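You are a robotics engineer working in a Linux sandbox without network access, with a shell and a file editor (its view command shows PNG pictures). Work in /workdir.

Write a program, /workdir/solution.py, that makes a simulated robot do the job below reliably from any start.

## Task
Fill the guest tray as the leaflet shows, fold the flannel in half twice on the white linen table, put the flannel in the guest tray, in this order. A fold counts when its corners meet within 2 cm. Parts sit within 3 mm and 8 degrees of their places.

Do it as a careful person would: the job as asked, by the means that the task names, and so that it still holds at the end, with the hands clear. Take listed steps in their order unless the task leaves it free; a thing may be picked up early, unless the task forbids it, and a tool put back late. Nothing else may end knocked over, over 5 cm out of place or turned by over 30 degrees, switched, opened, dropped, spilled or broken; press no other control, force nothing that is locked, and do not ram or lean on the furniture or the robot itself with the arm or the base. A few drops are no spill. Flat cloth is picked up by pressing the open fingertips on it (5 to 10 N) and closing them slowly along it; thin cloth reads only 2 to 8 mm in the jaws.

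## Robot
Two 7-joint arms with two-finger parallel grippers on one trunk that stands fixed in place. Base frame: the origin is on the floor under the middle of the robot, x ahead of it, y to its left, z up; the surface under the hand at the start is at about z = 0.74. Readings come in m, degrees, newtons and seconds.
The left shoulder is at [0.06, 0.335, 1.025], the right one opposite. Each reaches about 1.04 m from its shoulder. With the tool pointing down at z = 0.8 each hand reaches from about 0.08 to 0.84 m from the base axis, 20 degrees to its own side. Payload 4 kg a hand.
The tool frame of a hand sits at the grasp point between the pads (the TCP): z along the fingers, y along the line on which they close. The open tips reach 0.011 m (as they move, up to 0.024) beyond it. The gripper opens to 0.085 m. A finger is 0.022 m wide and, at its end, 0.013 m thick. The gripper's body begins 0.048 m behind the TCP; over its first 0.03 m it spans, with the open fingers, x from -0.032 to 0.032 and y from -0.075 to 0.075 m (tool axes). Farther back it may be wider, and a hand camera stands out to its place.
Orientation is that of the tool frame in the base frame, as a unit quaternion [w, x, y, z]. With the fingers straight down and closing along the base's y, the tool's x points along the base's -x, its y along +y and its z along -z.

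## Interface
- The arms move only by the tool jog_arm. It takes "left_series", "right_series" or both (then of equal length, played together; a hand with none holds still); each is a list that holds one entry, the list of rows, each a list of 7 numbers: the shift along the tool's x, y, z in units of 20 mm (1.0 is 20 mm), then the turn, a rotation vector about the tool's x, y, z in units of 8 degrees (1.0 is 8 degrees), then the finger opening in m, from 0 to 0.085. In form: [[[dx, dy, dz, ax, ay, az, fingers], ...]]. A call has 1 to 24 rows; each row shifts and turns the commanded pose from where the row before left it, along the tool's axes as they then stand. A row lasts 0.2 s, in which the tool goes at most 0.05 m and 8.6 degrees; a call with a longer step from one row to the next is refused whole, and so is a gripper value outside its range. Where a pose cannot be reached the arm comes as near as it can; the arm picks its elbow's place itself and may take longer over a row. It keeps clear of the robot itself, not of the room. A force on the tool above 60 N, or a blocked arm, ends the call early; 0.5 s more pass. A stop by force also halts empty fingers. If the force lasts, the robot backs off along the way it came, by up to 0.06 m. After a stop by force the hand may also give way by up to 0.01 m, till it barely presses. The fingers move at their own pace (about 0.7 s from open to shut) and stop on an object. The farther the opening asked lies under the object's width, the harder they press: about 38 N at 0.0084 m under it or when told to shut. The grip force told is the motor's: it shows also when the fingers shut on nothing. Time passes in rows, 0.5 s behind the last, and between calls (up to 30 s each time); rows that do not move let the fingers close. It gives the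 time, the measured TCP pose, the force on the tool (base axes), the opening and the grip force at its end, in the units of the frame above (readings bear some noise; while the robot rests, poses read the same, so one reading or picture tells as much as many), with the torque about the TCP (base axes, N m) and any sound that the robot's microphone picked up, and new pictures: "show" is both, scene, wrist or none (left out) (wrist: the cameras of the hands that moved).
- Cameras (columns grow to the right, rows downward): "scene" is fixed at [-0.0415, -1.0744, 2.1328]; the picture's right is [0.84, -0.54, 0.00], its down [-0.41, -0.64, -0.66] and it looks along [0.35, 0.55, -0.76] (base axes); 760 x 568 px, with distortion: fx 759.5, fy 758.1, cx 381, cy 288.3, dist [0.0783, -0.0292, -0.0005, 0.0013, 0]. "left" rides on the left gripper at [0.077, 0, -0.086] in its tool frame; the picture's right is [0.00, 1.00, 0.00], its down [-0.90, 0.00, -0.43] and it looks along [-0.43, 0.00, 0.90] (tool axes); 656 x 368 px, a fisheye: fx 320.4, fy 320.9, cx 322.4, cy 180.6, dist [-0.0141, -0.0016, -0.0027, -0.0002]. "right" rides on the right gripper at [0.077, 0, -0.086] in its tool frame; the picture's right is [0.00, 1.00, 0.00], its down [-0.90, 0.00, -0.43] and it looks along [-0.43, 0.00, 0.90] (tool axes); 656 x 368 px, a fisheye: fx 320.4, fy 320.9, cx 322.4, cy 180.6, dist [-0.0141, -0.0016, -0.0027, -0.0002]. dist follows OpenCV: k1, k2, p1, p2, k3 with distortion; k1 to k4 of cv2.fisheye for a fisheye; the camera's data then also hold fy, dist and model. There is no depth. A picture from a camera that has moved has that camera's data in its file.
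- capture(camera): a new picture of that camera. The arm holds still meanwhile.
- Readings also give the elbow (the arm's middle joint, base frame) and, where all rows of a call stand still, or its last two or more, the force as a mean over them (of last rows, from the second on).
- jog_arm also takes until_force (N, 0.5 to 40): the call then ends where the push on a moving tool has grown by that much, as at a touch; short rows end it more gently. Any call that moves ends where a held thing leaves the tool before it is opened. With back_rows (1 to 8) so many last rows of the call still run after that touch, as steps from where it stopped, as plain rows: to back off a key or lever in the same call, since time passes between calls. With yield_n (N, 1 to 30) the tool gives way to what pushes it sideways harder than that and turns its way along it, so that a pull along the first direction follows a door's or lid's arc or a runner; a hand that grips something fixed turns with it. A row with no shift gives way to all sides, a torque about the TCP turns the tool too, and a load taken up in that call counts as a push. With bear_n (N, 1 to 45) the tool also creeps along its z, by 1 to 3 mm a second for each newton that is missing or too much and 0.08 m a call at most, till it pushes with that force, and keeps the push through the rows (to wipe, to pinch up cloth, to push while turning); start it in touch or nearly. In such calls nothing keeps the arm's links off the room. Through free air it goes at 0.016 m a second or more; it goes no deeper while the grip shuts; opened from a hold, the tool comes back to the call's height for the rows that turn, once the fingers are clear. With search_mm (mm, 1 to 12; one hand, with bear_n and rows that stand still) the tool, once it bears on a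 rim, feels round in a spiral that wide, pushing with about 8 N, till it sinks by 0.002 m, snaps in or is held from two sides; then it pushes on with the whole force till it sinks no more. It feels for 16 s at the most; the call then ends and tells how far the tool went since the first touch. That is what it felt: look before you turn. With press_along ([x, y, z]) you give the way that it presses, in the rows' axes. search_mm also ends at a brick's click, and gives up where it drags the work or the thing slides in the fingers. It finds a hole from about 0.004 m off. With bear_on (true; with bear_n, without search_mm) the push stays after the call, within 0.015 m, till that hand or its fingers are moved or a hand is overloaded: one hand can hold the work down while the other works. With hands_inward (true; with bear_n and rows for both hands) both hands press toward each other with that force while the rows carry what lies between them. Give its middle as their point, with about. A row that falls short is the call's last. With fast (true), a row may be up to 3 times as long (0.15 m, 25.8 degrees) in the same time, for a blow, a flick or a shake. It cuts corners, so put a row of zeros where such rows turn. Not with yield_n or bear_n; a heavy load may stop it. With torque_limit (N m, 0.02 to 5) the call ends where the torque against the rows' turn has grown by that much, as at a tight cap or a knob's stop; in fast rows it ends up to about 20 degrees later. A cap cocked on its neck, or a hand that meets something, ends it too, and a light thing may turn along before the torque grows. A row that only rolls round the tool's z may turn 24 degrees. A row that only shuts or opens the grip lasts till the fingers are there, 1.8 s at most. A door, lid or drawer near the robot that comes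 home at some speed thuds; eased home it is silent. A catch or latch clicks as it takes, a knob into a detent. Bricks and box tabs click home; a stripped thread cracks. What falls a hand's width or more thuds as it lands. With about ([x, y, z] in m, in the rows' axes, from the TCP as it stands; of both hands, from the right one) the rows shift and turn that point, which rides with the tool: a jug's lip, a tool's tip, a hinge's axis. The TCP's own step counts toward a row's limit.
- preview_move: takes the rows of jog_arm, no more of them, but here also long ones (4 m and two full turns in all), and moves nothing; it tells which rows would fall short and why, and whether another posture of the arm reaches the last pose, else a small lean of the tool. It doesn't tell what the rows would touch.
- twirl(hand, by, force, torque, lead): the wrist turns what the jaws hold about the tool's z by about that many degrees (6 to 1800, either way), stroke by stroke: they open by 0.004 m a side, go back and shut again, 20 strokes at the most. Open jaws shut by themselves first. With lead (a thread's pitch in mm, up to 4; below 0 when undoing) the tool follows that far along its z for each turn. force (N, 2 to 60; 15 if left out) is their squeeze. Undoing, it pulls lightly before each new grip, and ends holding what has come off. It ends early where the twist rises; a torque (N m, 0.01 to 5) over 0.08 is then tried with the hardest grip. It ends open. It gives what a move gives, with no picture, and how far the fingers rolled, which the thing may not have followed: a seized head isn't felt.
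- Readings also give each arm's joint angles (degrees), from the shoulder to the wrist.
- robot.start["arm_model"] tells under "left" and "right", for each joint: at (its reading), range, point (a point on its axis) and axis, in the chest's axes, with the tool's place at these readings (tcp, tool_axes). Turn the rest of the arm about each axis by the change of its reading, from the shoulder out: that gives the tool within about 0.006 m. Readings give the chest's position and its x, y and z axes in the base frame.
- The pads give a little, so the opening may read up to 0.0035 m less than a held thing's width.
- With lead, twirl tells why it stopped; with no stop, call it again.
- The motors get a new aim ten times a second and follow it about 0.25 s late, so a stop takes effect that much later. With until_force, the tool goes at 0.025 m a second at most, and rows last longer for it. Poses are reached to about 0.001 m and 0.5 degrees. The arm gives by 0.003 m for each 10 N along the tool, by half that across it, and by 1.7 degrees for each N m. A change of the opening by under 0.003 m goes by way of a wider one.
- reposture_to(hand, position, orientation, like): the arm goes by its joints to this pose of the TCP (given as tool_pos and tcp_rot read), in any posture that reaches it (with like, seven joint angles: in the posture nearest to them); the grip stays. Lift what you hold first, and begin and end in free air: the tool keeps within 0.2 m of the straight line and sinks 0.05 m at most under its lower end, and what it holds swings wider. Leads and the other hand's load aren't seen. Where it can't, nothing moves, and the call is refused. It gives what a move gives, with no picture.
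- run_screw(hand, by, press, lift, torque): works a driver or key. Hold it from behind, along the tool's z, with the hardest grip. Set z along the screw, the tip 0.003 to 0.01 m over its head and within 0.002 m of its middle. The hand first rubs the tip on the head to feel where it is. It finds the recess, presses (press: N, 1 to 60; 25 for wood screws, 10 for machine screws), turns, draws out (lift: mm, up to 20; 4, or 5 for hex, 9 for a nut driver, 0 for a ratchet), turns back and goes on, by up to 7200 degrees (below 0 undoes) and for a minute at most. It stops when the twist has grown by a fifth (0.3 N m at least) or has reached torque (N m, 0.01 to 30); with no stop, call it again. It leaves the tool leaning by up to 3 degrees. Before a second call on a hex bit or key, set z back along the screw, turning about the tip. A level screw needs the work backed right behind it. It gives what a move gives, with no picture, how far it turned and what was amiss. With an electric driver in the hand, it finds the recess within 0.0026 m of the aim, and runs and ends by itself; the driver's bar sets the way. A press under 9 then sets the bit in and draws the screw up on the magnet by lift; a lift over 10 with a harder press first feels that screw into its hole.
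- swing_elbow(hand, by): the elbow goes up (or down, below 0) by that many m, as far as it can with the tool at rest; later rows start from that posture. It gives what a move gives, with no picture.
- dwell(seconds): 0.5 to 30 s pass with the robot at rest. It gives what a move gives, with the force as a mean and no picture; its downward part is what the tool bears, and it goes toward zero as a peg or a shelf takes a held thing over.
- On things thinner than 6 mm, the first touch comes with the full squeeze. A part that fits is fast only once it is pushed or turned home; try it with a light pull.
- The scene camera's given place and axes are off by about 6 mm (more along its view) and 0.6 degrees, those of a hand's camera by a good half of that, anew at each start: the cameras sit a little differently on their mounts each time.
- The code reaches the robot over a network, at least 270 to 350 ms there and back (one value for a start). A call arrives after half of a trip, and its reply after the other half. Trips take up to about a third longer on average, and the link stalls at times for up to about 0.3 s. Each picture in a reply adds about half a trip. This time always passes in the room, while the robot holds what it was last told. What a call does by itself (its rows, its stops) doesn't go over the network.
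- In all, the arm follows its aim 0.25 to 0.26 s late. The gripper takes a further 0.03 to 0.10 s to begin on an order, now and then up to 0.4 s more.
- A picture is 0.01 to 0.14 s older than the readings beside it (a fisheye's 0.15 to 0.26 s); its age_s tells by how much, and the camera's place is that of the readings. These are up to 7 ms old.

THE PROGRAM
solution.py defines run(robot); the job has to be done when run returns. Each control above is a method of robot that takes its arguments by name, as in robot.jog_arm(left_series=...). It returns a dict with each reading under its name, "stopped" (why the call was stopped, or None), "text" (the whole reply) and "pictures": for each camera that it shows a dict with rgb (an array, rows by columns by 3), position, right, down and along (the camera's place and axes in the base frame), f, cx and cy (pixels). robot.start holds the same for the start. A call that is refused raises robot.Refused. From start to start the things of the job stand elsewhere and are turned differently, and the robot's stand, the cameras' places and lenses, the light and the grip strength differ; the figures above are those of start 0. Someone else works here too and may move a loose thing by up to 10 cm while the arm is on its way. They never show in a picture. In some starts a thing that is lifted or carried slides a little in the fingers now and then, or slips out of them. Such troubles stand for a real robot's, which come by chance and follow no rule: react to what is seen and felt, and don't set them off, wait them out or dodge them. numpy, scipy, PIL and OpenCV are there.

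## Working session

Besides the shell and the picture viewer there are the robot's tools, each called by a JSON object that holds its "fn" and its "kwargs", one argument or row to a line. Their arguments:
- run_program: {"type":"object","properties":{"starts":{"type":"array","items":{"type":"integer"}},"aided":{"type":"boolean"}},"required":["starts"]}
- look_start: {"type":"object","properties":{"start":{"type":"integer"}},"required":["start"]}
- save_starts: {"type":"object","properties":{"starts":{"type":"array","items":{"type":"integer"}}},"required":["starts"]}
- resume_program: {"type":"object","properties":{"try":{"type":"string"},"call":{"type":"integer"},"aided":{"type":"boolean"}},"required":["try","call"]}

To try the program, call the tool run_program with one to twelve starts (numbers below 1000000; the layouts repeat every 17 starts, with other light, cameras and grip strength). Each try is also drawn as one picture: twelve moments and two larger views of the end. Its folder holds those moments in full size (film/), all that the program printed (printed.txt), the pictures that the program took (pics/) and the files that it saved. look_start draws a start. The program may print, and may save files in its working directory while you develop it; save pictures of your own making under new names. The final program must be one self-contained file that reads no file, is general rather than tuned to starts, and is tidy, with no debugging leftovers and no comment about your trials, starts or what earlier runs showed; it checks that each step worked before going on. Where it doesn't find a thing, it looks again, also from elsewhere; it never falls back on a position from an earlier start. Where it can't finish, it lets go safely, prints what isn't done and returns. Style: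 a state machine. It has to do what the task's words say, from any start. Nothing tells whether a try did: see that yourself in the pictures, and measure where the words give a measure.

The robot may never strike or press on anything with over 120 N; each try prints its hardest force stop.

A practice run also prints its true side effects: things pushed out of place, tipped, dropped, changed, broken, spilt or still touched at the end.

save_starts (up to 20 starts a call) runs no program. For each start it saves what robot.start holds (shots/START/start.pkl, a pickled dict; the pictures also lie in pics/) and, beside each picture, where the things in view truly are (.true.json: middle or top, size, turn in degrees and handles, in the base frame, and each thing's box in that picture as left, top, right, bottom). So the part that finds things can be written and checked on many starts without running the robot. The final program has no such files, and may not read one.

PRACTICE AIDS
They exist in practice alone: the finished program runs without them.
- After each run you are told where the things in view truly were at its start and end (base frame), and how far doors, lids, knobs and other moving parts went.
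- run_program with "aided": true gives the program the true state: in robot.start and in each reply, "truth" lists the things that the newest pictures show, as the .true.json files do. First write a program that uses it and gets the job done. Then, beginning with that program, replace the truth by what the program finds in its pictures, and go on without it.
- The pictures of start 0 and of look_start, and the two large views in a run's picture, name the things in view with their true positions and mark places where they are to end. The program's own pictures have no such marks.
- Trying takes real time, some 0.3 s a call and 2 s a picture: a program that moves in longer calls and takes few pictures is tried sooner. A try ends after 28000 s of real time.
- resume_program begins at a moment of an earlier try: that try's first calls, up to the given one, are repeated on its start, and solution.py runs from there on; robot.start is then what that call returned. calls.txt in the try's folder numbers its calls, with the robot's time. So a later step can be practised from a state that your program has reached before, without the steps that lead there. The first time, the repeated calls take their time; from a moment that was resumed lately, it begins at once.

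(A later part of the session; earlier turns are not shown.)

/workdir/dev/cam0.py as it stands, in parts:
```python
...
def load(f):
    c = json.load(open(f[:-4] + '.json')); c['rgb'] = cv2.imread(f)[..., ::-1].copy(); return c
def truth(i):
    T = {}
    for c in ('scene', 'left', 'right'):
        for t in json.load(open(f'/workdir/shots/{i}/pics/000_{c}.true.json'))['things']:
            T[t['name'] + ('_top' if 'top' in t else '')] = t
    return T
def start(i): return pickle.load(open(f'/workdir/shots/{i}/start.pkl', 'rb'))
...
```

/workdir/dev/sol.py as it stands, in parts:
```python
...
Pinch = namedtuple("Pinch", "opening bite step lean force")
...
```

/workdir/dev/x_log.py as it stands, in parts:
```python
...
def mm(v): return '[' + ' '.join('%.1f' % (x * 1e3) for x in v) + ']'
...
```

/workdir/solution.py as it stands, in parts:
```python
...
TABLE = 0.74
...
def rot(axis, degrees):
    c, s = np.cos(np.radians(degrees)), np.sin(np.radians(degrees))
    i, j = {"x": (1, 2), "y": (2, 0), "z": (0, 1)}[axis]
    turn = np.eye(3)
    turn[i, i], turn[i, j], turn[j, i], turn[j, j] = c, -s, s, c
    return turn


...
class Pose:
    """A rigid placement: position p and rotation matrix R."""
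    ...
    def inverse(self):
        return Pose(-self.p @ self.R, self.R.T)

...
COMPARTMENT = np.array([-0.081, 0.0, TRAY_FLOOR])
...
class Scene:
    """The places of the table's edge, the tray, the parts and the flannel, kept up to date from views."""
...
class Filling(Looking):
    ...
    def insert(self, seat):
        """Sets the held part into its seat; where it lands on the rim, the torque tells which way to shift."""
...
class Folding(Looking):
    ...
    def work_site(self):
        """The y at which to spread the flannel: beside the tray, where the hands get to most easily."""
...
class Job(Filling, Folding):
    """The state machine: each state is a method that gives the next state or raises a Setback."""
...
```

```bash
cd /workdir; cat dev/p4_fit.py
```

```text
# ---------------------------------------------------------------------------
# Fitting shapes to pictures
# ---------------------------------------------------------------------------

TONE_WEIGHTS = np.array([0.5, 3.0, 2.0])
FAINTEST_EDGE = 0.025
# How far a shape is expected to be off: shift along and turn about its x, y and z (radians).
SLIDING = np.array([0.02, 0.02, 0, 0, 0, 0])
TURNING = np.array([0.02, 0.02, 0, 0, 0, 0.3])
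MOUNT_PLAY = np.array([0.005, 0.005, 0.005, 0.01, 0.01, 0.01])

# `share` of the `count` points of the shape's edges that are in view lie on edges of the pictures.
Match = namedtuple("Match", "pose share count")


def contour(view, edge, pose):
    """Points along an edge as the view sees it, and the same a little farther along."""
    line = edge.points
    if edge.solid:
        rays = unit(view.pose.inverse()(pose(line)))
        ahead = unit(rays.mean(0))
        across = unit(np.cross(ahead, (0.1, 1.0, 0.0)))
        flat = rays @ np.array([across, np.cross(ahead, across)]).T / np.maximum(rays @ ahead, 0.02)[:, None]
        line = line[cv2.convexHull(flat.astype(np.float32), returnPoints=False)[:, 0]]
    line = np.vstack([line, line[:1]])
    along = np.r_[0, np.cumsum(np.linalg.norm(np.diff(view.project(pose(line)), axis=0), axis=1))]
    at = np.linspace(0, along[-1], max(12, int(along[-1] / 3)), endpoint=False)
    return [np.array([np.interp((at + ahead) % along[-1], along, c) for c in line.T]).T for ahead in (0, -2, 2)]


def edge_points(view, edges, pose, hidden, reach):
    """Looks for a shape's edges within `reach` pixels of where they should be.

    Gives the shape's points that are in view, their normals in the picture, the places
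    found for them, and whether an edge was found there.
    """
    found = []
    for index, edge in enumerate(edges):
        points, before, after = contour(view, edge, pose)
        pixels = view.project(pose(points))
        normals = unit(view.project(pose(after)) - view.project(pose(before)))[:, ::-1] * [1, -1]
        normals *= np.sign(np.sum(normals * (pixels - pixels.mean(0))))
        free = view.clear & ~view.silhouette([pose(e.points) for e in edges[index + 1:] if e.solid]) & ~hidden
        keep = view.sees(pixels + 2 * normals, free) & view.sees(pixels - 2 * normals, free)
        if not keep.any():
            continue
        points, pixels, normals = points[keep], pixels[keep], normals[keep]
        steps = np.arange(-reach - 1.5, reach + 1.6, 0.5)
        probes = pixels[:, None] + steps[:, None] * normals[:, None]
        profile = view.sample(view.tones, probes)
        slope = profile[:, :-4] - profile[:, 4:]
        strength = np.linalg.norm(slope * TONE_WEIGHTS, axis=-1) if edge.contrast is None else slope @ edge.contrast
        strength, steps = strength * view.sees(probes, free)[:, 2:-2], steps[2:-2]
        best = 1 + np.argmax((strength * np.exp(-0.5 * (steps / reach) ** 2))[:, 1:-1], axis=1)
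        low, peak, high = (strength[np.arange(len(best)), best + k] for k in (-1, 0, 1))
        offset = steps[best] + 0.5 * np.clip(0.5 * (high - low) / np.maximum(2 * peak - low - high, 1e-6), -1, 1)
        found.append((points, normals, pixels + offset[:, None] * normals,
                      (peak > FAINTEST_EDGE) & (peak > 0.97 * np.maximum(low, high))))
    return [np.concatenate(column) for column in zip(*found)]


def fit(views, edges, pose, play, reaches=(10, 6, 4, 2.5, 2), others=(), frame=None, calibrate=False):
    """Moves a shape till its edges lie on those in the pictures.

    `play` counts along the axes of `frame`, else the shape's own.  `others` are clouds
    that may hide it.  With `calibrate` the cameras' mounts are fitted as well.
    """
    frame = frame or pose
    inner = frame.inverse() * pose
    cameras = list({view.camera: None for view in views}) if calibrate else []
    scale = np.concatenate([play] + [MOUNT_PLAY] * len(cameras))
    free = np.flatnonzero(scale)
    state = np.concatenate([np.zeros(6)] + [camera.mount for camera in cameras])
    hidden = [view.silhouette(others, 3) for view in views]

    def misses(state):
        moved = frame * nudge(state[:6]) * inner
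        mounts = dict(zip(cameras, state[6:].reshape(-1, 6)))
        return np.concatenate([np.sum((view.project(moved(points), mounts.get(view.camera)) - aims) * normals, axis=1)
                               for view, (points, normals, aims, _) in sightings])

    for reach in reaches:
        sightings = [(view, edge_points(view, edges, pose, mask, reach)) for view, mask in zip(views, hidden)]
        sightings = [(view, found) for view, found in sightings if found]
        if not sightings:
            return Match(pose, 0.0, 0)
        valid = np.concatenate([found[3] for _, found in sightings])
        miss = misses(state)
        slopes = np.array([misses(state + 1e-3 * scale * (np.arange(len(state)) == i)) - miss for i in free]).T * 1e3
        step = np.zeros(len(free))
        for _ in range(4):
            weights = valid / (1 + ((miss + slopes @ step) / max(0.5, reach / 4)) ** 2)
            step = -np.linalg.solve(slopes.T * weights @ slopes + np.eye(len(free)),
                                    slopes.T * weights @ miss + state[free] / scale[free])
        state[free] += step * scale[free]
        pose = frame * nudge(state[:6]) * inner
        for camera, mount in zip(cameras, state[6:].reshape(-1, 6)):
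            camera.mount = mount.copy()
    return Match(pose, float(np.mean(valid & (np.abs(misses(state)) < 1.3))), len(valid))


# ---------------------------------------------------------------------------
# Finding the table's edge, the tray and the parts
# ---------------------------------------------------------------------------

WORKSPACE = ((0.28, -0.78), (1.06, 0.8))


def peaks(sheet, evidence, kernels, count):
    """The poses at which a kernel (given for each yaw) fits the evidence best, with their scores."""
    scores = np.array([cv2.filter2D(evidence, -1, kernel.astype(np.float32), borderType=cv2.BORDER_CONSTANT)
                       for kernel in kernels.values()])
    best, found = scores.max(0), []
    for _ in range(count):
        cell = np.unravel_index(np.argmax(best), best.shape)
        found.append((upright(sheet.xy[cell], list(kernels)[np.argmax(scores[:, cell[0], cell[1]])]), best[cell]))
        best = np.where(np.linalg.norm(sheet.xy - sheet.xy[cell], axis=-1) < 0.03, -np.inf, best)
    return found


def balance(positive, negative):
    return positive / positive.sum() - negative / negative.sum()


def spot_tray(views):
    """Where the tray seems to be, both ways round."""
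    sheet = Sheet(*WORKSPACE, 0.005)
    wood, _ = sheet.lay(views, lambda view: view.coloured("wood"), 0.02)
    stencils = {yaw: sheet.stencil(TRAY_PRISMS[0][1], yaw, 0.23) for yaw in range(-90, 90, 3)}
    (pose, score), = peaks(sheet, wood, {yaw: balance((d < 0) & (d > -0.04), (d > 0) & (d < 0.02))
                                         for yaw, d in stencils.items()}, 1)
    return [pose, pose * Pose(R=rot("z", 180))] if score > 0.35 else []


def spot_part(views, part, region, others):
    """Places within the region at which the part may stand."""
    prism, sheet = part.prisms[0], Sheet(*region, 0.002)
    stencils = {yaw: sheet.stencil(prism, yaw, 0.06) for yaw in (range(-90, 90, 10) if part.oblong else [0])}
    if part.colour:
        kernels = {yaw: balance(d < 0, (d > 0.012) & (d < 0.025)) for yaw, d in stencils.items()}
    else:
        kernels = {yaw: balance(np.abs(d + 0.002) < 0.002, np.abs(np.abs(d + 0.002) - 0.008) < 0.003)
                   for yaw, d in stencils.items()}
    places = []
    for view in views:
        free = ~view.silhouette(others, 3)
        image = patches(view.coloured(part.colour) & free) if part.colour else bright_lines(view) * free
        evidence, _ = sheet.lay([view], lambda _: image, prism.top / 2 if part.colour else prism.top)
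        places += [(score, pose) for pose, score in peaks(sheet, evidence, kernels, 3) if score > 0.15]
    distinct = []
    for _, pose in sorted(places, key=lambda place: -place[0]):
        if all(np.linalg.norm(pose.p - other.p) > 0.008 for other in distinct):
            distinct.append(pose)
    return distinct[:8]


def patches(mask):
    """The mask without specks, and with the gaps and holes in its patches filled."""
    mask = cv2.morphologyEx(mask.astype(np.uint8), cv2.MORPH_OPEN, np.ones((2, 2), np.uint8))
    mask = cv2.morphologyEx(mask, cv2.MORPH_CLOSE, np.ones((11, 11), np.uint8))
    for outline in cv2.findContours(mask, cv2.RETR_EXTERNAL, cv2.CHAIN_APPROX_SIMPLE)[0]:
        cv2.fillConvexPoly(mask, cv2.convexHull(outline), 1)
    return mask


def bright_lines(view):
    """How clearly each pixel lies on a thin white line."""
    light = view.tones[..., 0]
    lines = cv2.morphologyEx(light, cv2.MORPH_TOPHAT, cv2.getStructuringElement(cv2.MORPH_ELLIPSE, (11, 11)))
    return np.clip(lines / (0.12 * light + 0.01), 0, 1) * (view.colours[1] < 0.12) * (light > 0.55)


def colour_share(views, part, pose, others):
    """How much of the part's place in the pictures has its colour."""
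    good = total = 0
    for view in views:
        place = (view.silhouette([pose(part.bodies[0])]) & view.clear
                 & ~view.silhouette([pose(cloud) for cloud in part.bodies[1:]] + list(others)))
        fitting = view.coloured(part.colour) if part.colour else (view.colours[1] < 0.15) & (view.colours[2] > 0.3)
        good, total = good + np.sum(place & fitting), total + np.sum(place)
    return good / max(total, 1)


def confirm(views, part, pose, others=(), reaches=(10, 6, 4, 2.5, 2)):
    """Fits the part near `pose`; None if it isn't there."""
    match = fit(views, part.edges, pose, TURNING if part.oblong else SLIDING, reaches, others)
    colour = colour_share(views, part, match.pose, others)
    convincing = match.count >= 20 and match.share > (0.3 if part.colour and colour > 0.65 else 0.55) and colour > 0.12
    return match if convincing else None


def find_table_edge(views):
    """The x of the table's near edge."""
    sheet = Sheet((0.26, -0.5), (0.52, 0.6), 0.001)
    places = []
    for view in views:
        light, seen = sheet.lay([view], lambda view: view.tones[..., 0], 0.0)
        rise = (light[4:] - light[:-4]) * cv2.erode(seen.astype(np.uint8), np.ones((9, 9), np.uint8))[2:-2]
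        places += list(sheet.xy[2 + np.argmax(rise, axis=0), 0, 0][rise.max(0) > 0.15])
    return float(np.median(places)) if len(places) > 100 else None
Run 038: one-handed END fold shears the strip's layers (25 mm) - bad.
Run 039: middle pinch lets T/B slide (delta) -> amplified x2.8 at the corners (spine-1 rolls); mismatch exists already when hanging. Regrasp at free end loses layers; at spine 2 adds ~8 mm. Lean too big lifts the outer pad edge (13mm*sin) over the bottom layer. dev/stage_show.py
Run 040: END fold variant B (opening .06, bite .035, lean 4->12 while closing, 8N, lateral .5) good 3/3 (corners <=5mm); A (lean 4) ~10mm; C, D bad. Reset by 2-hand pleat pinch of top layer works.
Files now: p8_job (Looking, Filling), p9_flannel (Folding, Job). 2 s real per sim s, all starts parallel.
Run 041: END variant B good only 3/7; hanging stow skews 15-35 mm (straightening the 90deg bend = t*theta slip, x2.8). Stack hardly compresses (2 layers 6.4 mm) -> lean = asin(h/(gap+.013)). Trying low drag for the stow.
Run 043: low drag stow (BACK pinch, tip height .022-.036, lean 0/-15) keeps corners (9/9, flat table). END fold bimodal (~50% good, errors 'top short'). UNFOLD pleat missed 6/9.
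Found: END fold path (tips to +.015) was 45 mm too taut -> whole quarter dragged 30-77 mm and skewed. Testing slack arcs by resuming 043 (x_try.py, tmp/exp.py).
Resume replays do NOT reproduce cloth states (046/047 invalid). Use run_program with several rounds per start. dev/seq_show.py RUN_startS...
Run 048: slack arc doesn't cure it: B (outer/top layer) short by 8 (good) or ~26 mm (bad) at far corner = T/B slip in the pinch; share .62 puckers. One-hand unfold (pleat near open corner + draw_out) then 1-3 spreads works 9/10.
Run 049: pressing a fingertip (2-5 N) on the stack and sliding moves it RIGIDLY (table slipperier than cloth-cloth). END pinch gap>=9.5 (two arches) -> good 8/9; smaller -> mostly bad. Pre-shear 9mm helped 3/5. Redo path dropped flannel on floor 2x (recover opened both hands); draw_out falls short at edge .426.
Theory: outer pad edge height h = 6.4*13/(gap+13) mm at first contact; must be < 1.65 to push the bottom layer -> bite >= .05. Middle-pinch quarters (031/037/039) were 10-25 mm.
```

```bash
cd /workdir
cat tmp/t14.py; ls runs/043_start0 | head -20; ls runs | awk -F_ '{print $1}' | uniq | tr '\n' ' '; ls old; cat dev/seq_show.py; cat dev/data.py
```

```text
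import sys; sys.path.insert(0,'dev')
from data import *
for i in range(17):
    T=true_tray(i); e=truth(i)["white linen table_top"]["top"][0]-.35-.009
    T=pickle.load(open('/workdir/tmp/calib.pkl','rb'))[i]; T=Pose(T[0],T[1])
    j=Job.__new__(Job); S=j.scene=Scene(); S.edge=e; S.tray=T; C=None
    for p in S.parts.values(): p.pose=T*Pose(p.seat,rot('z',90))
    t0=time.time(); y=j.work_site(); out=[]; sg=np.sign(y); C=S.clutter(); t1=time.time()-t0
    end=np.array([e+.245,y-sg*.133]); pf,hf,w=j.plan_fold(end,end+[0,sg*.267])
    for yaw in (-8,8):
        sq=loop(.0665,.0665,.002,0,.0015)@rot('z',yaw).T+[e+.245,y+sg*.066,0]; j.quad=Quad(sq[:,:2])
        price,hand,pick,way=j.plan_stow(); w=way[0][0]; pick=pick[0][0]
        out.append('%s %.1f pick f%.0f l%.0f way f%.0f l%.0f'%(hand[0],price,facing_of(pick),180-pick.lean,facing_of(w),180-w.lean))
    un=[hem_stance(h,(e+.275,y+sg*.066+s*.045),0,0,.09,C,[0]) for h,s in SIDE.items()]
    dr=[hem_stance(h,(e+.345,y+s*.045),.02,0,.09,C) for h,s in SIDE.items()]
    print(i,'e %.3f site %.2f (%.1fs)'%(e,y,t1),'fold2 %s %.1f'%(hf[0],pf),*out,'unfold',*['%.1f/%d'%(u.price,u.tilt) for u in un+dr],sep=' | ')
calls.txt
film
film.png
log.txt
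pics
printed.txt
rec.pkl
solution.py
texts.txt
002 003 004 005 006 007 008 009 010 011 012 013 014 015 016 017 018 019 020 021 022 023 024 025 026 027 028 029 030 031 032 033 034 035 036 037 038 039 040 041 042 043 044 045 046 047 048 049 050 dev_1700
import sys; sys.path.insert(0,'/workdir/dev')
from data import *
# usage: seq_show.py RUN ncols starts... : own-camera crops of tagged stages, and the top view
N=200; rows=[]; run=sys.argv[1]; nc=int(sys.argv[2])
for st in sys.argv[3:]:
    R=Rec(run,st); own=[]
    for n,r in enumerate(R.v):
        if 'target' not in r and not r['tag'].startswith('snap'): continue
        v=R.view(n); im=bright(v.rgb)
        if 'target' in r:
            t=r['target']; a=np.linspace(.11,-.11,N); A,B=np.meshgrid(a,a,indexing='ij')
            im=v.sample(im,v.project(np.dstack([t[0]+A,t[1]+B,np.full_like(A,t[2])])))
        else: im=cv2.resize(im[0:368,138:506],(N,N),interpolation=cv2.INTER_AREA)
        im=im.astype(np.float32); im=np.clip(im+1.8*(im-cv2.GaussianBlur(im,(0,0),3)),0,255).astype(np.uint8)
        cv2.putText(im,f'{st} {r["state"]}',(3,12),0,.42,(255,0,255),1)
        if 'target' in r: cv2.line(im,(5,N-4),(5+int(.02/.22*N),N-4),(255,0,0),2)
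        own.append(im)
    rows+=own+[np.zeros((N,N,3),np.uint8)]*(-len(own)%4)
save('a',grid(rows,nc))
import sys,glob,pickle,time; sys.path.insert(0,'/workdir/dev')
from cam0 import truth, save, grid
from sol import *
NAMES={'green bottle':'small lotion bottle','blue bottle':'small conditioner bottle','orange bottle':'small shampoo bottle','jar':'cotton pad jar','lid':'jar lid','tumbler':'rinsing tumbler','dish':'guest soap dish','soap':'guest soap'}
def views(i, run='02[12]', cams=None):
    log=pickle.load(open(glob.glob(f'/workdir/runs/{run}_start{i}/views.pkl')[0],'rb'))
    cams=cams or {h:Camera() for h in SIDE}
    return {(e['tag'],e['hand'][0]):View(e['pic'],cams[e['hand']],Pose(e['p'],e['R']),e['gap']) for e in log},cams
def true_tray(i):
    t=truth(i%17)['guest tray']; return upright(t['centre'],t['yaw']+90)
def true_part(i,name):
    t=truth(i%17)[NAMES[name]]; return upright(t['centre'],t['yaw'])
def bright(im): return np.clip(im*min(3,215/np.percentile(im,95)),0,255).astype(np.uint8)
def calibrated(i):
    p,R,cs=pickle.load(open('/workdir/tmp/calib.pkl','rb'))[i]; cams={h:Camera() for h in SIDE}
    for h in cams: cams[h].mount,cams[h].white=cs[h]
    return views(i,cams=cams)[0],cams,Pose(p,R)
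def overlay(v,edges,pose,half=40,zoom=3,centre=None,reach=3,others=()):
    c=v.project(pose(edges[0].points.mean(0)) if centre is None else centre)
    im=cv2.resize(cv2.getRectSubPix(bright(v.rgb),(2*half,2*half),tuple(map(float,c))),None,fx=zoom,fy=zoom,interpolation=cv2.INTER_CUBIC)
    f=edge_points(v,edges,pose,v.silhouette(others,3),reach)
    if f:
        to=lambda q:tuple(np.round((q-c+half)*zoom-.5).astype(int).tolist())
        for q,a,ok in zip(v.project(pose(f[0])),f[2],f[3]):
            cv2.circle(im,to(q),1,(255,0,0),-1)
            if ok: cv2.circle(im,to(a),0,(0,255,0),-1)
    return im
class Rec:
    def __init__(s,run,start):
        s.dir=sorted(glob.glob(f'/workdir/runs/{run}*_start{start}'))[-1]; d=pickle.load(open(s.dir+'/rec.pkl','rb')); s.d=d; s.v=d['views']; s.edge=d['edge']
        s.cams={h:Camera() for h in SIDE}
        for h in SIDE: s.cams[h].mount,s.cams[h].white=d['cams'][h]
    def view(s,n):
        r=s.v[n]; pic=dict(r['pic']); pic['rgb']=cv2.imdecode(pic['rgb'],1)
        return View(pic,s.cams[r['hand']],Pose(r['p'],r['R']),r['gap'])
    def scene(s,n):
        r=s.v[n]; S=Scene(); S.edge=s.edge; S.tray=r['tray'] and Pose(*r['tray'])
        for k,p in r['poses'].items(): S.parts[k].pose=p and Pose(*p)
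        return S
def draw(v,sets,reach=3,text=''):
    im=bright(v.rgb).copy()
    for edges,pose,others in sets:
        f=edge_points(v,edges,pose,v.silhouette(others,3),reach)
        if f:
            for q,a,ok in zip(v.project(pose(f[0])),f[2],f[3]):
                cv2.circle(im,tuple(np.round(q).astype(int).tolist()),1,(0,255,0) if ok and np.linalg.norm(a-q)<1.3 else (255,0,0),-1)
    cv2.putText(im,text,(3,14),0,.5,(255,0,255),1); return im
def recal(R):
    for h in SIDE:
        vs=[R.view(n) for n in range(11) if R.v[n]['hand']==h]
        m=fit(vs,TRAY_EDGES,Pose(*R.v[12]['tray']),TURNING+[0,0,.002,0,0,0],(6,4,3,2,2),calibrate=True)
    return R
```

```bash
cd /workdir; sed -n '/^def counter/,$p' runs/043_start0/solution.py; cat > tmp/t30.py <<'E'
import sys; sys.path.insert(0,'dev')
from data import *
for i in range(17):
    e=truth(i)["white linen table_top"]["top"][0]-.35-.009
    T=pickle.load(open('/workdir/tmp/calib.pkl','rb'))[i]; T=Pose(T[0],T[1])
    j=Job.__new__(Job); S=j.scene=Scene(); S.edge=e; S.tray=T
    for p in S.parts.values(): p.pose=T*Pose(p.seat,rot('z',90))
    y=j.work_site(); c=T(COMPARTMENT); cre=np.array([e+.233,y,TABLE]); loc=T.inverse()(cre)-COMPARTMENT
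    print(i,'edge %.3f crease (%.2f %.2f) comp (%.2f %.2f) yaw %.0f  crease in comp frame u %.2f v %.2f'%(e,cre[0],cre[1],c[0],c[1],T.yaw,loc[0],loc[1]))
E
python3 tmp/t30.py
```

```text
def counter():
    n = int(open('/workdir/tmp/variant.txt').read()); open('/workdir/tmp/variant.txt', 'w').write(str(n + 1)); return n
def peek(job, hand, target, facing, slant, d, tag):
    CUR['state'] = tag
    try: job.look_from({hand: gaze(target, facing, d, slant)}); REC[-1]['target'] = target
    except Setback as e: L(tag, e)
    CUR['state'] = 'x'
def side_peek(job, target, ends, tag):
    opts = [(strain(h, gaze(target, ends + 180 + t, .22, s)) + abs(t) / 50 + abs(s - 30) / 30, h, ends + 180 + t, s) for h in SIDE for t in (-60, -30, 0, 30, 60) for s in (0, 15, 30)]
    _, h, f, s = min(opts); job.park(OTHER[h]); peek(job, h, target, f, s, .22, tag)
def until(job, state, stop, most=14):
    for _ in range(most):
        if state in (stop, State.DONE): break
        try: state = getattr(job, state.name.lower())()
        except Setback as e: state = job.recover(state, e)
    return state is stop
VARIANTS = dict(E=Pinch(0.06, 0.035, .0064, 12, 10), F=Pinch(0.07, 0.048, .0064, 10, 10), G=Pinch(0.052, 0.027, .0064, 13, 10), H=Pinch(0.06, 0.035, .0072, 14, 14))
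def sweep_lean(job, hand, edge, inward, facing, pinch, leans):
    arms = job.arms; at = lambda l: leaning(edge + (pinch.bite - pinch.opening / 2) * heading(inward)[:2], 0, inward, -l, facing, 0)
    job.park(OTHER[hand]); arms.travel({hand: at(leans[0]).raised(.06)}, opening=pinch.opening); out = []
    for l in leans:
        arms.move({hand: [at(l).raised(.016)]}, still=2); idle = arms.wrench(hand); arms.bear(hand, 10, .03); w = arms.wrench(hand) - idle; t = arms.tool(hand)
        out.append('%.1f(%.1f): arm %.0f z %.1f' % (l, 180 - t.lean, 1e3 * (w[1] @ heading(inward - 90)) / w[0][2], 1e3 * (t((0, 0, tip_reach(pinch.opening)))[2] - TABLE)))
    L('sweep', *out); arms.move({hand: [at(l).raised(.04)]})
def jaws(job, hand, tag):
    CUR['state'] = tag; snap(job, hand); REC[-1]['target'] = job.fingertips(hand) + .04 * job.arms.tool(hand).R[:, 0] + [0, 0, .005]
def dev_run(job):
    global END
    arms = job.arms; scene = job.scene; first = counter(); state = State.ASSESS
    job.survey()
    for k in range(4):
        if not until(job, state, State.FOLD_AGAIN): return
        name = 'EFGH'[(first + k) % 4]; END = VARIANTS[name]; start, end = job.strip_ends()
        _, hand, (pinch, over, off) = job.plan_fold(start, end)
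        pass
        job.pinch_alone(hand, pinch, END.force); jaws(job, hand, '%s %.1f' % (name, arms.gap(hand) * 1e3))
        arms.move({hand: over}, step=.02); ahead = heading(azimuth(end - start)) * (END.bite - .035)
        off = [(p.shifted(ahead), o) for p, o in off]; arms.move({hand: off[:1]}, step=.01); arms.move({hand: off[1:]}, step=.01)
        scene.flannel, job.folds = np.array([end + (start - end) / 4]), 2
        job.assess(); REC[-1]['target'] = on_table(job.quad.centre, .008); REC[-1]['state'] = 'top'
        crease, ends = job.strip_ends(); az = azimuth(ends - crease); facing = -90 if hand == 'left' else 90
        if k == 0 and first < 4: sweep_lean(job, hand, crease, az, facing, BACK, (7, 8, 9, 10))
        try:
            job.pinch_alone(hand, pinching(BACK, crease, az, facing, 0), BACK.force); jaws(job, hand, 'back %.1f' % (arms.gap(hand) * 1e3))
            lean = (0, -15)[(first // 4 + k) % 2]
            arms.move({hand: drawing(((-.035, .022, 0), (-.02, .036, 0), (.02, .036, 0), (.035, .028, 0)), crease, az + 180, lean, -facing, 0)}, step=.012)
            arms.move({hand: drawing(((.035, .028, .035), (.045, .028, .05), (.063, .044, .06), (.063, .1, .06)), crease, az + 180, 0, -facing, 0)}, step=.012)
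            scene.flannel = np.array([job.quad.centre - .07 * heading(az)[:2]])
            job.assess(); REC[-1]['target'] = on_table(job.quad.centre, .008); REC[-1]['state'] = 'dragged %d' % lean
        except Setback as e: job.recover(State.STOW, e); job.assess()
        state = State.UNFOLD; job.spreads = 0; job.setbacks.clear()
0 edge 0.326 crease (0.56 0.28) comp (0.53 -0.07) yaw 18  crease in comp frame u 0.14 v 0.32
1 edge 0.376 crease (0.61 -0.18) comp (0.53 0.11) yaw 9  crease in comp frame u 0.04 v -0.31
2 edge 0.326 crease (0.56 -0.32) comp (0.64 -0.01) yaw 175  crease in comp frame u 0.06 v 0.31
3 edge 0.326 crease (0.56 -0.32) comp (0.52 0.04) yaw -21  crease in comp frame u 0.17 v -0.32
4 edge 0.426 crease (0.66 0.19) comp (0.64 -0.13) yaw 12  crease in comp frame u 0.09 v 0.31
5 edge 0.376 crease (0.61 0.24) comp (0.69 -0.11) yaw 165  crease in comp frame u 0.17 v -0.31
6 edge 0.376 crease (0.61 -0.34) comp (0.71 -0.02) yaw 154  crease in comp frame u -0.04 v 0.33
7 edge 0.326 crease (0.56 -0.21) comp (0.48 0.10) yaw 1  crease in comp frame u 0.07 v -0.31
8 edge 0.326 crease (0.56 0.20) comp (0.53 -0.15) yaw 18  crease in comp frame u 0.14 v 0.32
9 edge 0.326 crease (0.56 -0.25) comp (0.49 0.11) yaw -19  crease in comp frame u 0.19 v -0.32
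10 edge 0.376 crease (0.61 0.27) comp (0.53 -0.04) yaw 1  crease in comp frame u 0.09 v 0.31
11 edge 0.376 crease (0.61 0.19) comp (0.68 -0.13) yaw 176  crease in comp frame u 0.10 v -0.32
12 edge 0.326 crease (0.56 0.26) comp (0.49 -0.04) yaw -12  crease in comp frame u 0.00 v 0.31
13 edge 0.326 crease (0.56 -0.28) comp (0.51 0.03) yaw 6  crease in comp frame u 0.01 v -0.32
14 edge 0.326 crease (0.56 0.27) comp (0.51 -0.03) yaw 0  crease in comp frame u 0.05 v 0.30
15 edge 0.426 crease (0.66 -0.20) comp (0.62 0.11) yaw -3  crease in comp frame u 0.05 v -0.31
16 edge 0.326 crease (0.56 -0.22) comp (0.46 0.13) yaw -11  crease in comp frame u 0.17 v -0.32
```

```bash
cd /workdir; for s in runs/043_start*; do echo $s; grep "quad 2\|pinch \|SETBACK" $s/log.txt | awk '{printf "%s\n",$0}' | grep -A2 -m2 "quad 2" | cut -c1-130 | head -4; done; grep -B3 -A3 SETBACK runs/037_start1/log.txt | cut -c1-200 | head -30; python3 - <<'E'
import pickle
d=pickle.load(open('shots/0/start.pkl','rb'))
print([j['range'] for j in d['arm_model']['right']['joints']] if 'joints' in d['arm_model']['right'] else d['arm_model']['right'])
E
```

```text
runs/043_start0
 179.7   quad 2 [608.5 427.1] [151.0 136.5 174.2 133.9] yaw -7.8 blunt 9.6 ragged 9.2 area 0.30 STOW
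 190.8   pinch left gap 12.5 tip [604.7 387.9 748.6]
 201.4   quad 2 [599.5 360.5] [149.7 135.7 168.4 137.0] yaw -11.7 blunt 11.2 ragged 9.6 area 0.30 STOW
 216.2   pinch left gap 8.7 tip [627.7 423.3 747.7]
runs/043_start10
 258.8   quad 2 [623.9 388.1] [147.5 138.0 151.5 137.3] yaw -3.5 blunt 6.8 ragged 5.5 area 0.29 STOW
 295.3   pinch left gap 17.7 tip [625.0 354.5 747.0]
 305.7   quad 2 [620.3 321.2] [147.0 138.4 151.0 139.1] yaw -2.6 blunt 6.5 ragged 5.4 area 0.29 STOW
 321.1   pinch left gap 4.4 tip [642.4 376.9 749.6]
runs/043_start12
 181.1   quad 2 [582.6 368.8] [146.2 143.6 154.7 130.3] yaw -2.0 blunt 11.8 ragged 10.4 area 0.29 STOW
 216.2   pinch left gap 17.6 tip [583.7 336.0 746.9]
 226.3   quad 2 [577.9 301.7] [146.1 141.0 155.2 136.5] yaw -3.6 blunt 18.3 ragged 14.2 area 0.29 STOW
 240.6   pinch left gap 8.2 tip [596.3 360.2 750.1]
runs/043_start14
 181.6   quad 2 [583.8 380.2] [144.9 138.6 154.8 136.7] yaw 3.0 blunt 8.7 ragged 6.0 area 0.29 STOW
 193.0   pinch left gap 15.9 tip [586.8 347.3 747.6]
 203.8   quad 2 [586.4 308.8] [147.2 135.3 152.0 139.3] yaw 1.0 blunt 9.4 ragged 7.7 area 0.29 STOW
 219.1   pinch left gap 7.7 tip [607.2 368.7 749.9]
runs/043_start5
 193.7   quad 2 [635.6 364.3] [144.8 139.1 151.0 138.3] yaw 0.5 blunt 7.3 ragged 5.7 area 0.29 STOW
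 229.1   pinch left gap 16.9 tip [637.9 331.6 747.1]
 239.3   quad 2 [637.3 296.6] [143.7 135.7 151.9 139.8] yaw -1.7 blunt 10.9 ragged 7.5 area 0.28 STOW
 255.3   pinch left gap 7.5 tip [658.1 354.5 750.6]
runs/043_start8
 181.4   quad 2 [597.6 298.4] [139.2 140.3 162.2 130.3] yaw -2.7 blunt 7.5 ragged 4.5 area 0.28 STOW
 217.3   pinch left gap 9.1 tip [598.5 265.1 748.8]
 227.6   quad 2 [589.2 224.8] [136.1 137.6 159.2 131.6] yaw 4.8 blunt 8.4 ragged 6.1 area 0.28 STOW
 240.1   pinch left gap 4.0 tip [596.2 285.2 749.2]
  22.0 view 6 left call 5
  30.3   swing_elbow
  30.3   call 7  l [633.2 168.0 912.2] F[0.8, 0.9, -5.4] T[0.02, 0.05, -0.02] gap 85.1
  31.9 SETBACK an arm fell short
{'at': [-42.8, 33.41, -82.55, 86.31, 33.12, 88.95, 141.05], 'range': [[-175.0, 175.0], [-126.0, 126.0], [-175.0, 175.0], [2.0, 145.0], [-175.0, 175.0], [-117.0, 117.0], [-175.0, 175.0]], 'point': [[0.06, -0.33, -0.1284], [0.0564, -0.3339, 0.0], [0.137, -0.4173, 0.1756], [0.2187, -0.4919, 0.3547], [0.3775, -0.3567, 0.3545], [0.4597, -0.2899, 0.3527], [0.4598, -0.2898, 0.1852]], 'axis': [[0.0, 0.0, 1.0], [0.6794, 0.7337, 0.0], [-0.404, 0.3741, -0.8347], [-0.5192, 0.6575, 0.546], [-0.7776, -0.6285, 0.0176], [-0.6286, 0.7777, -0.0005], [-0.0009, -0.0001, 1.0]], 'slides': [False, False, False, False, False, False, False], 'tcp': [0.4599, -0.2898, 0.0432], 'tool_axes': [[-1.0, -0.0001, -0.0009], [-0.0001, 1.0, 0.0001], [0.0009, 0.0001, -1.0]]}
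```

```bash
cd /workdir; awk '/^--- 5$/,0' runs/037_start1/texts.txt | grep -v "picture\|^right" | cut -c1-260 | head -70; grep -h "SETBACK" runs/0[345]*/log.txt | cut -c8- | sed 's/[0-9.]\+//g' | sort | uniq -c | sort -rn
```

```text
--- 5
t: 22.0
left_tool_pos: [0.5434, 0.1587, 0.9078]
left_tcp_rot: [0.066, 0.908, -0.159, 0.382]
left_contact_force: [-0.5, -0.8, 0.3]
left_mean force: [-0.05, -0.16, 0.03]
left_wrist_torque: [-0.01, -0.01, -0.02]
left_finger_gap: 0.0851
left_gripper_force: 0.1
left_joint angles: [-3.3, 26.4, -29.1, 132.4, -27.3, -25.0, 31.9]
left_elbow: [0.2431, 0.3474, 1.4045]
left joints allow a turn about the tool's z of: [280.0, -280.0]
chest position: [0.0001, -0.0, 1.0249]
chest axes: [[1.0, 0.0, 0.0], [0.0, 1.0, 0.0], [0.0, 0.0, 1.0]]
--- 6
t: 27.2
left_tool_pos: [0.6411, 0.1554, 0.9305]
left_tcp_rot: [-0.02, 0.903, 0.426, 0.045]
left_contact_force: [-0.4, 0.3, -0.1]
left_mean force: [0.26, -0.33, 0.03]
left_wrist_torque: [0.0, 0.01, 0.01]
left_finger_gap: 0.0851
left_gripper_force: 0.0
left_joint angles: [47.3, 58.7, 74.0, 63.7, -51.9, 86.6, -38.3]
left_elbow: [0.3125, 0.0685, 1.2374]
left joints allow a turn about the tool's z of: [260.0, -140.0]
chest position: [0.0001, -0.0, 1.0249]
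chest axes: [[1.0, 0.0, 0.0], [0.0, 1.0, 0.0], [0.0, 0.0, 1.0]]
--- 7
t: 30.3
left_tool_pos: [0.6332, 0.168, 0.9122]
left_tcp_rot: [-0.037, 0.897, 0.44, 0.021]
left_contact_force: [0.8, 0.9, -5.4]
left_wrist_torque: [0.02, 0.05, -0.02]
left_finger_gap: 0.0851
left_gripper_force: 0.0
left_joint angles: [38.4, 51.3, 47.1, 63.1, -30.7, 78.6, -49.9]
left_elbow: [0.3253, 0.1307, 1.284]
left hand out of reach, approached as far as the arm can: row 1
chest position: [0.0002, -0.0, 1.0249]
chest axes: [[1.0, 0.0, -0.0001], [0.0, 1.0, 0.0], [0.0001, 0.0, 1.0]]
--- 8
t: 31.9
left_tool_pos: [0.6522, 0.1402, 0.9494]
left_tcp_rot: [-0.005, 0.91, 0.41, 0.067]
left_contact_force: [0.2, -0.1, 0.3]
left_mean force: [0.15, -0.09, -0.06]
left_wrist_torque: [-0.03, -0.03, -0.06]
left_finger_gap: 0.0851
left_gripper_force: 0.1
left_joint angles: [30.3, 44.0, 21.3, 61.0, -9.8, 71.6, -61.2]
left_elbow: [0.3145, 0.1878, 1.3288]
left joints allow a turn about the tool's z of: [260.0, -130.0]
chest position: [0.0001, -0.0, 1.0249]
chest axes: [[1.0, 0.0, 0.0], [0.0, 1.0, 0.0], [0.0, 0.0, 1.0]]
     14 SETBACK the fingers did not catch the flannel
     11 SETBACK an arm fell short
      9 SETBACK stopped in row  (left hand): the held thing left the tool; the commanded pose is now the measured one
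      7 SETBACK stopped in row  (right hand): the held thing left the tool; the commanded pose is now the measured one
      4 SETBACK the right arm cannot get there (it found no way there; nothing moved)
      4 SETBACK the orange bottle is not where it was
      4 SETBACK not found: jar
      4 SETBACK not found: dish
      3 SETBACK the flannel is not where it was
```

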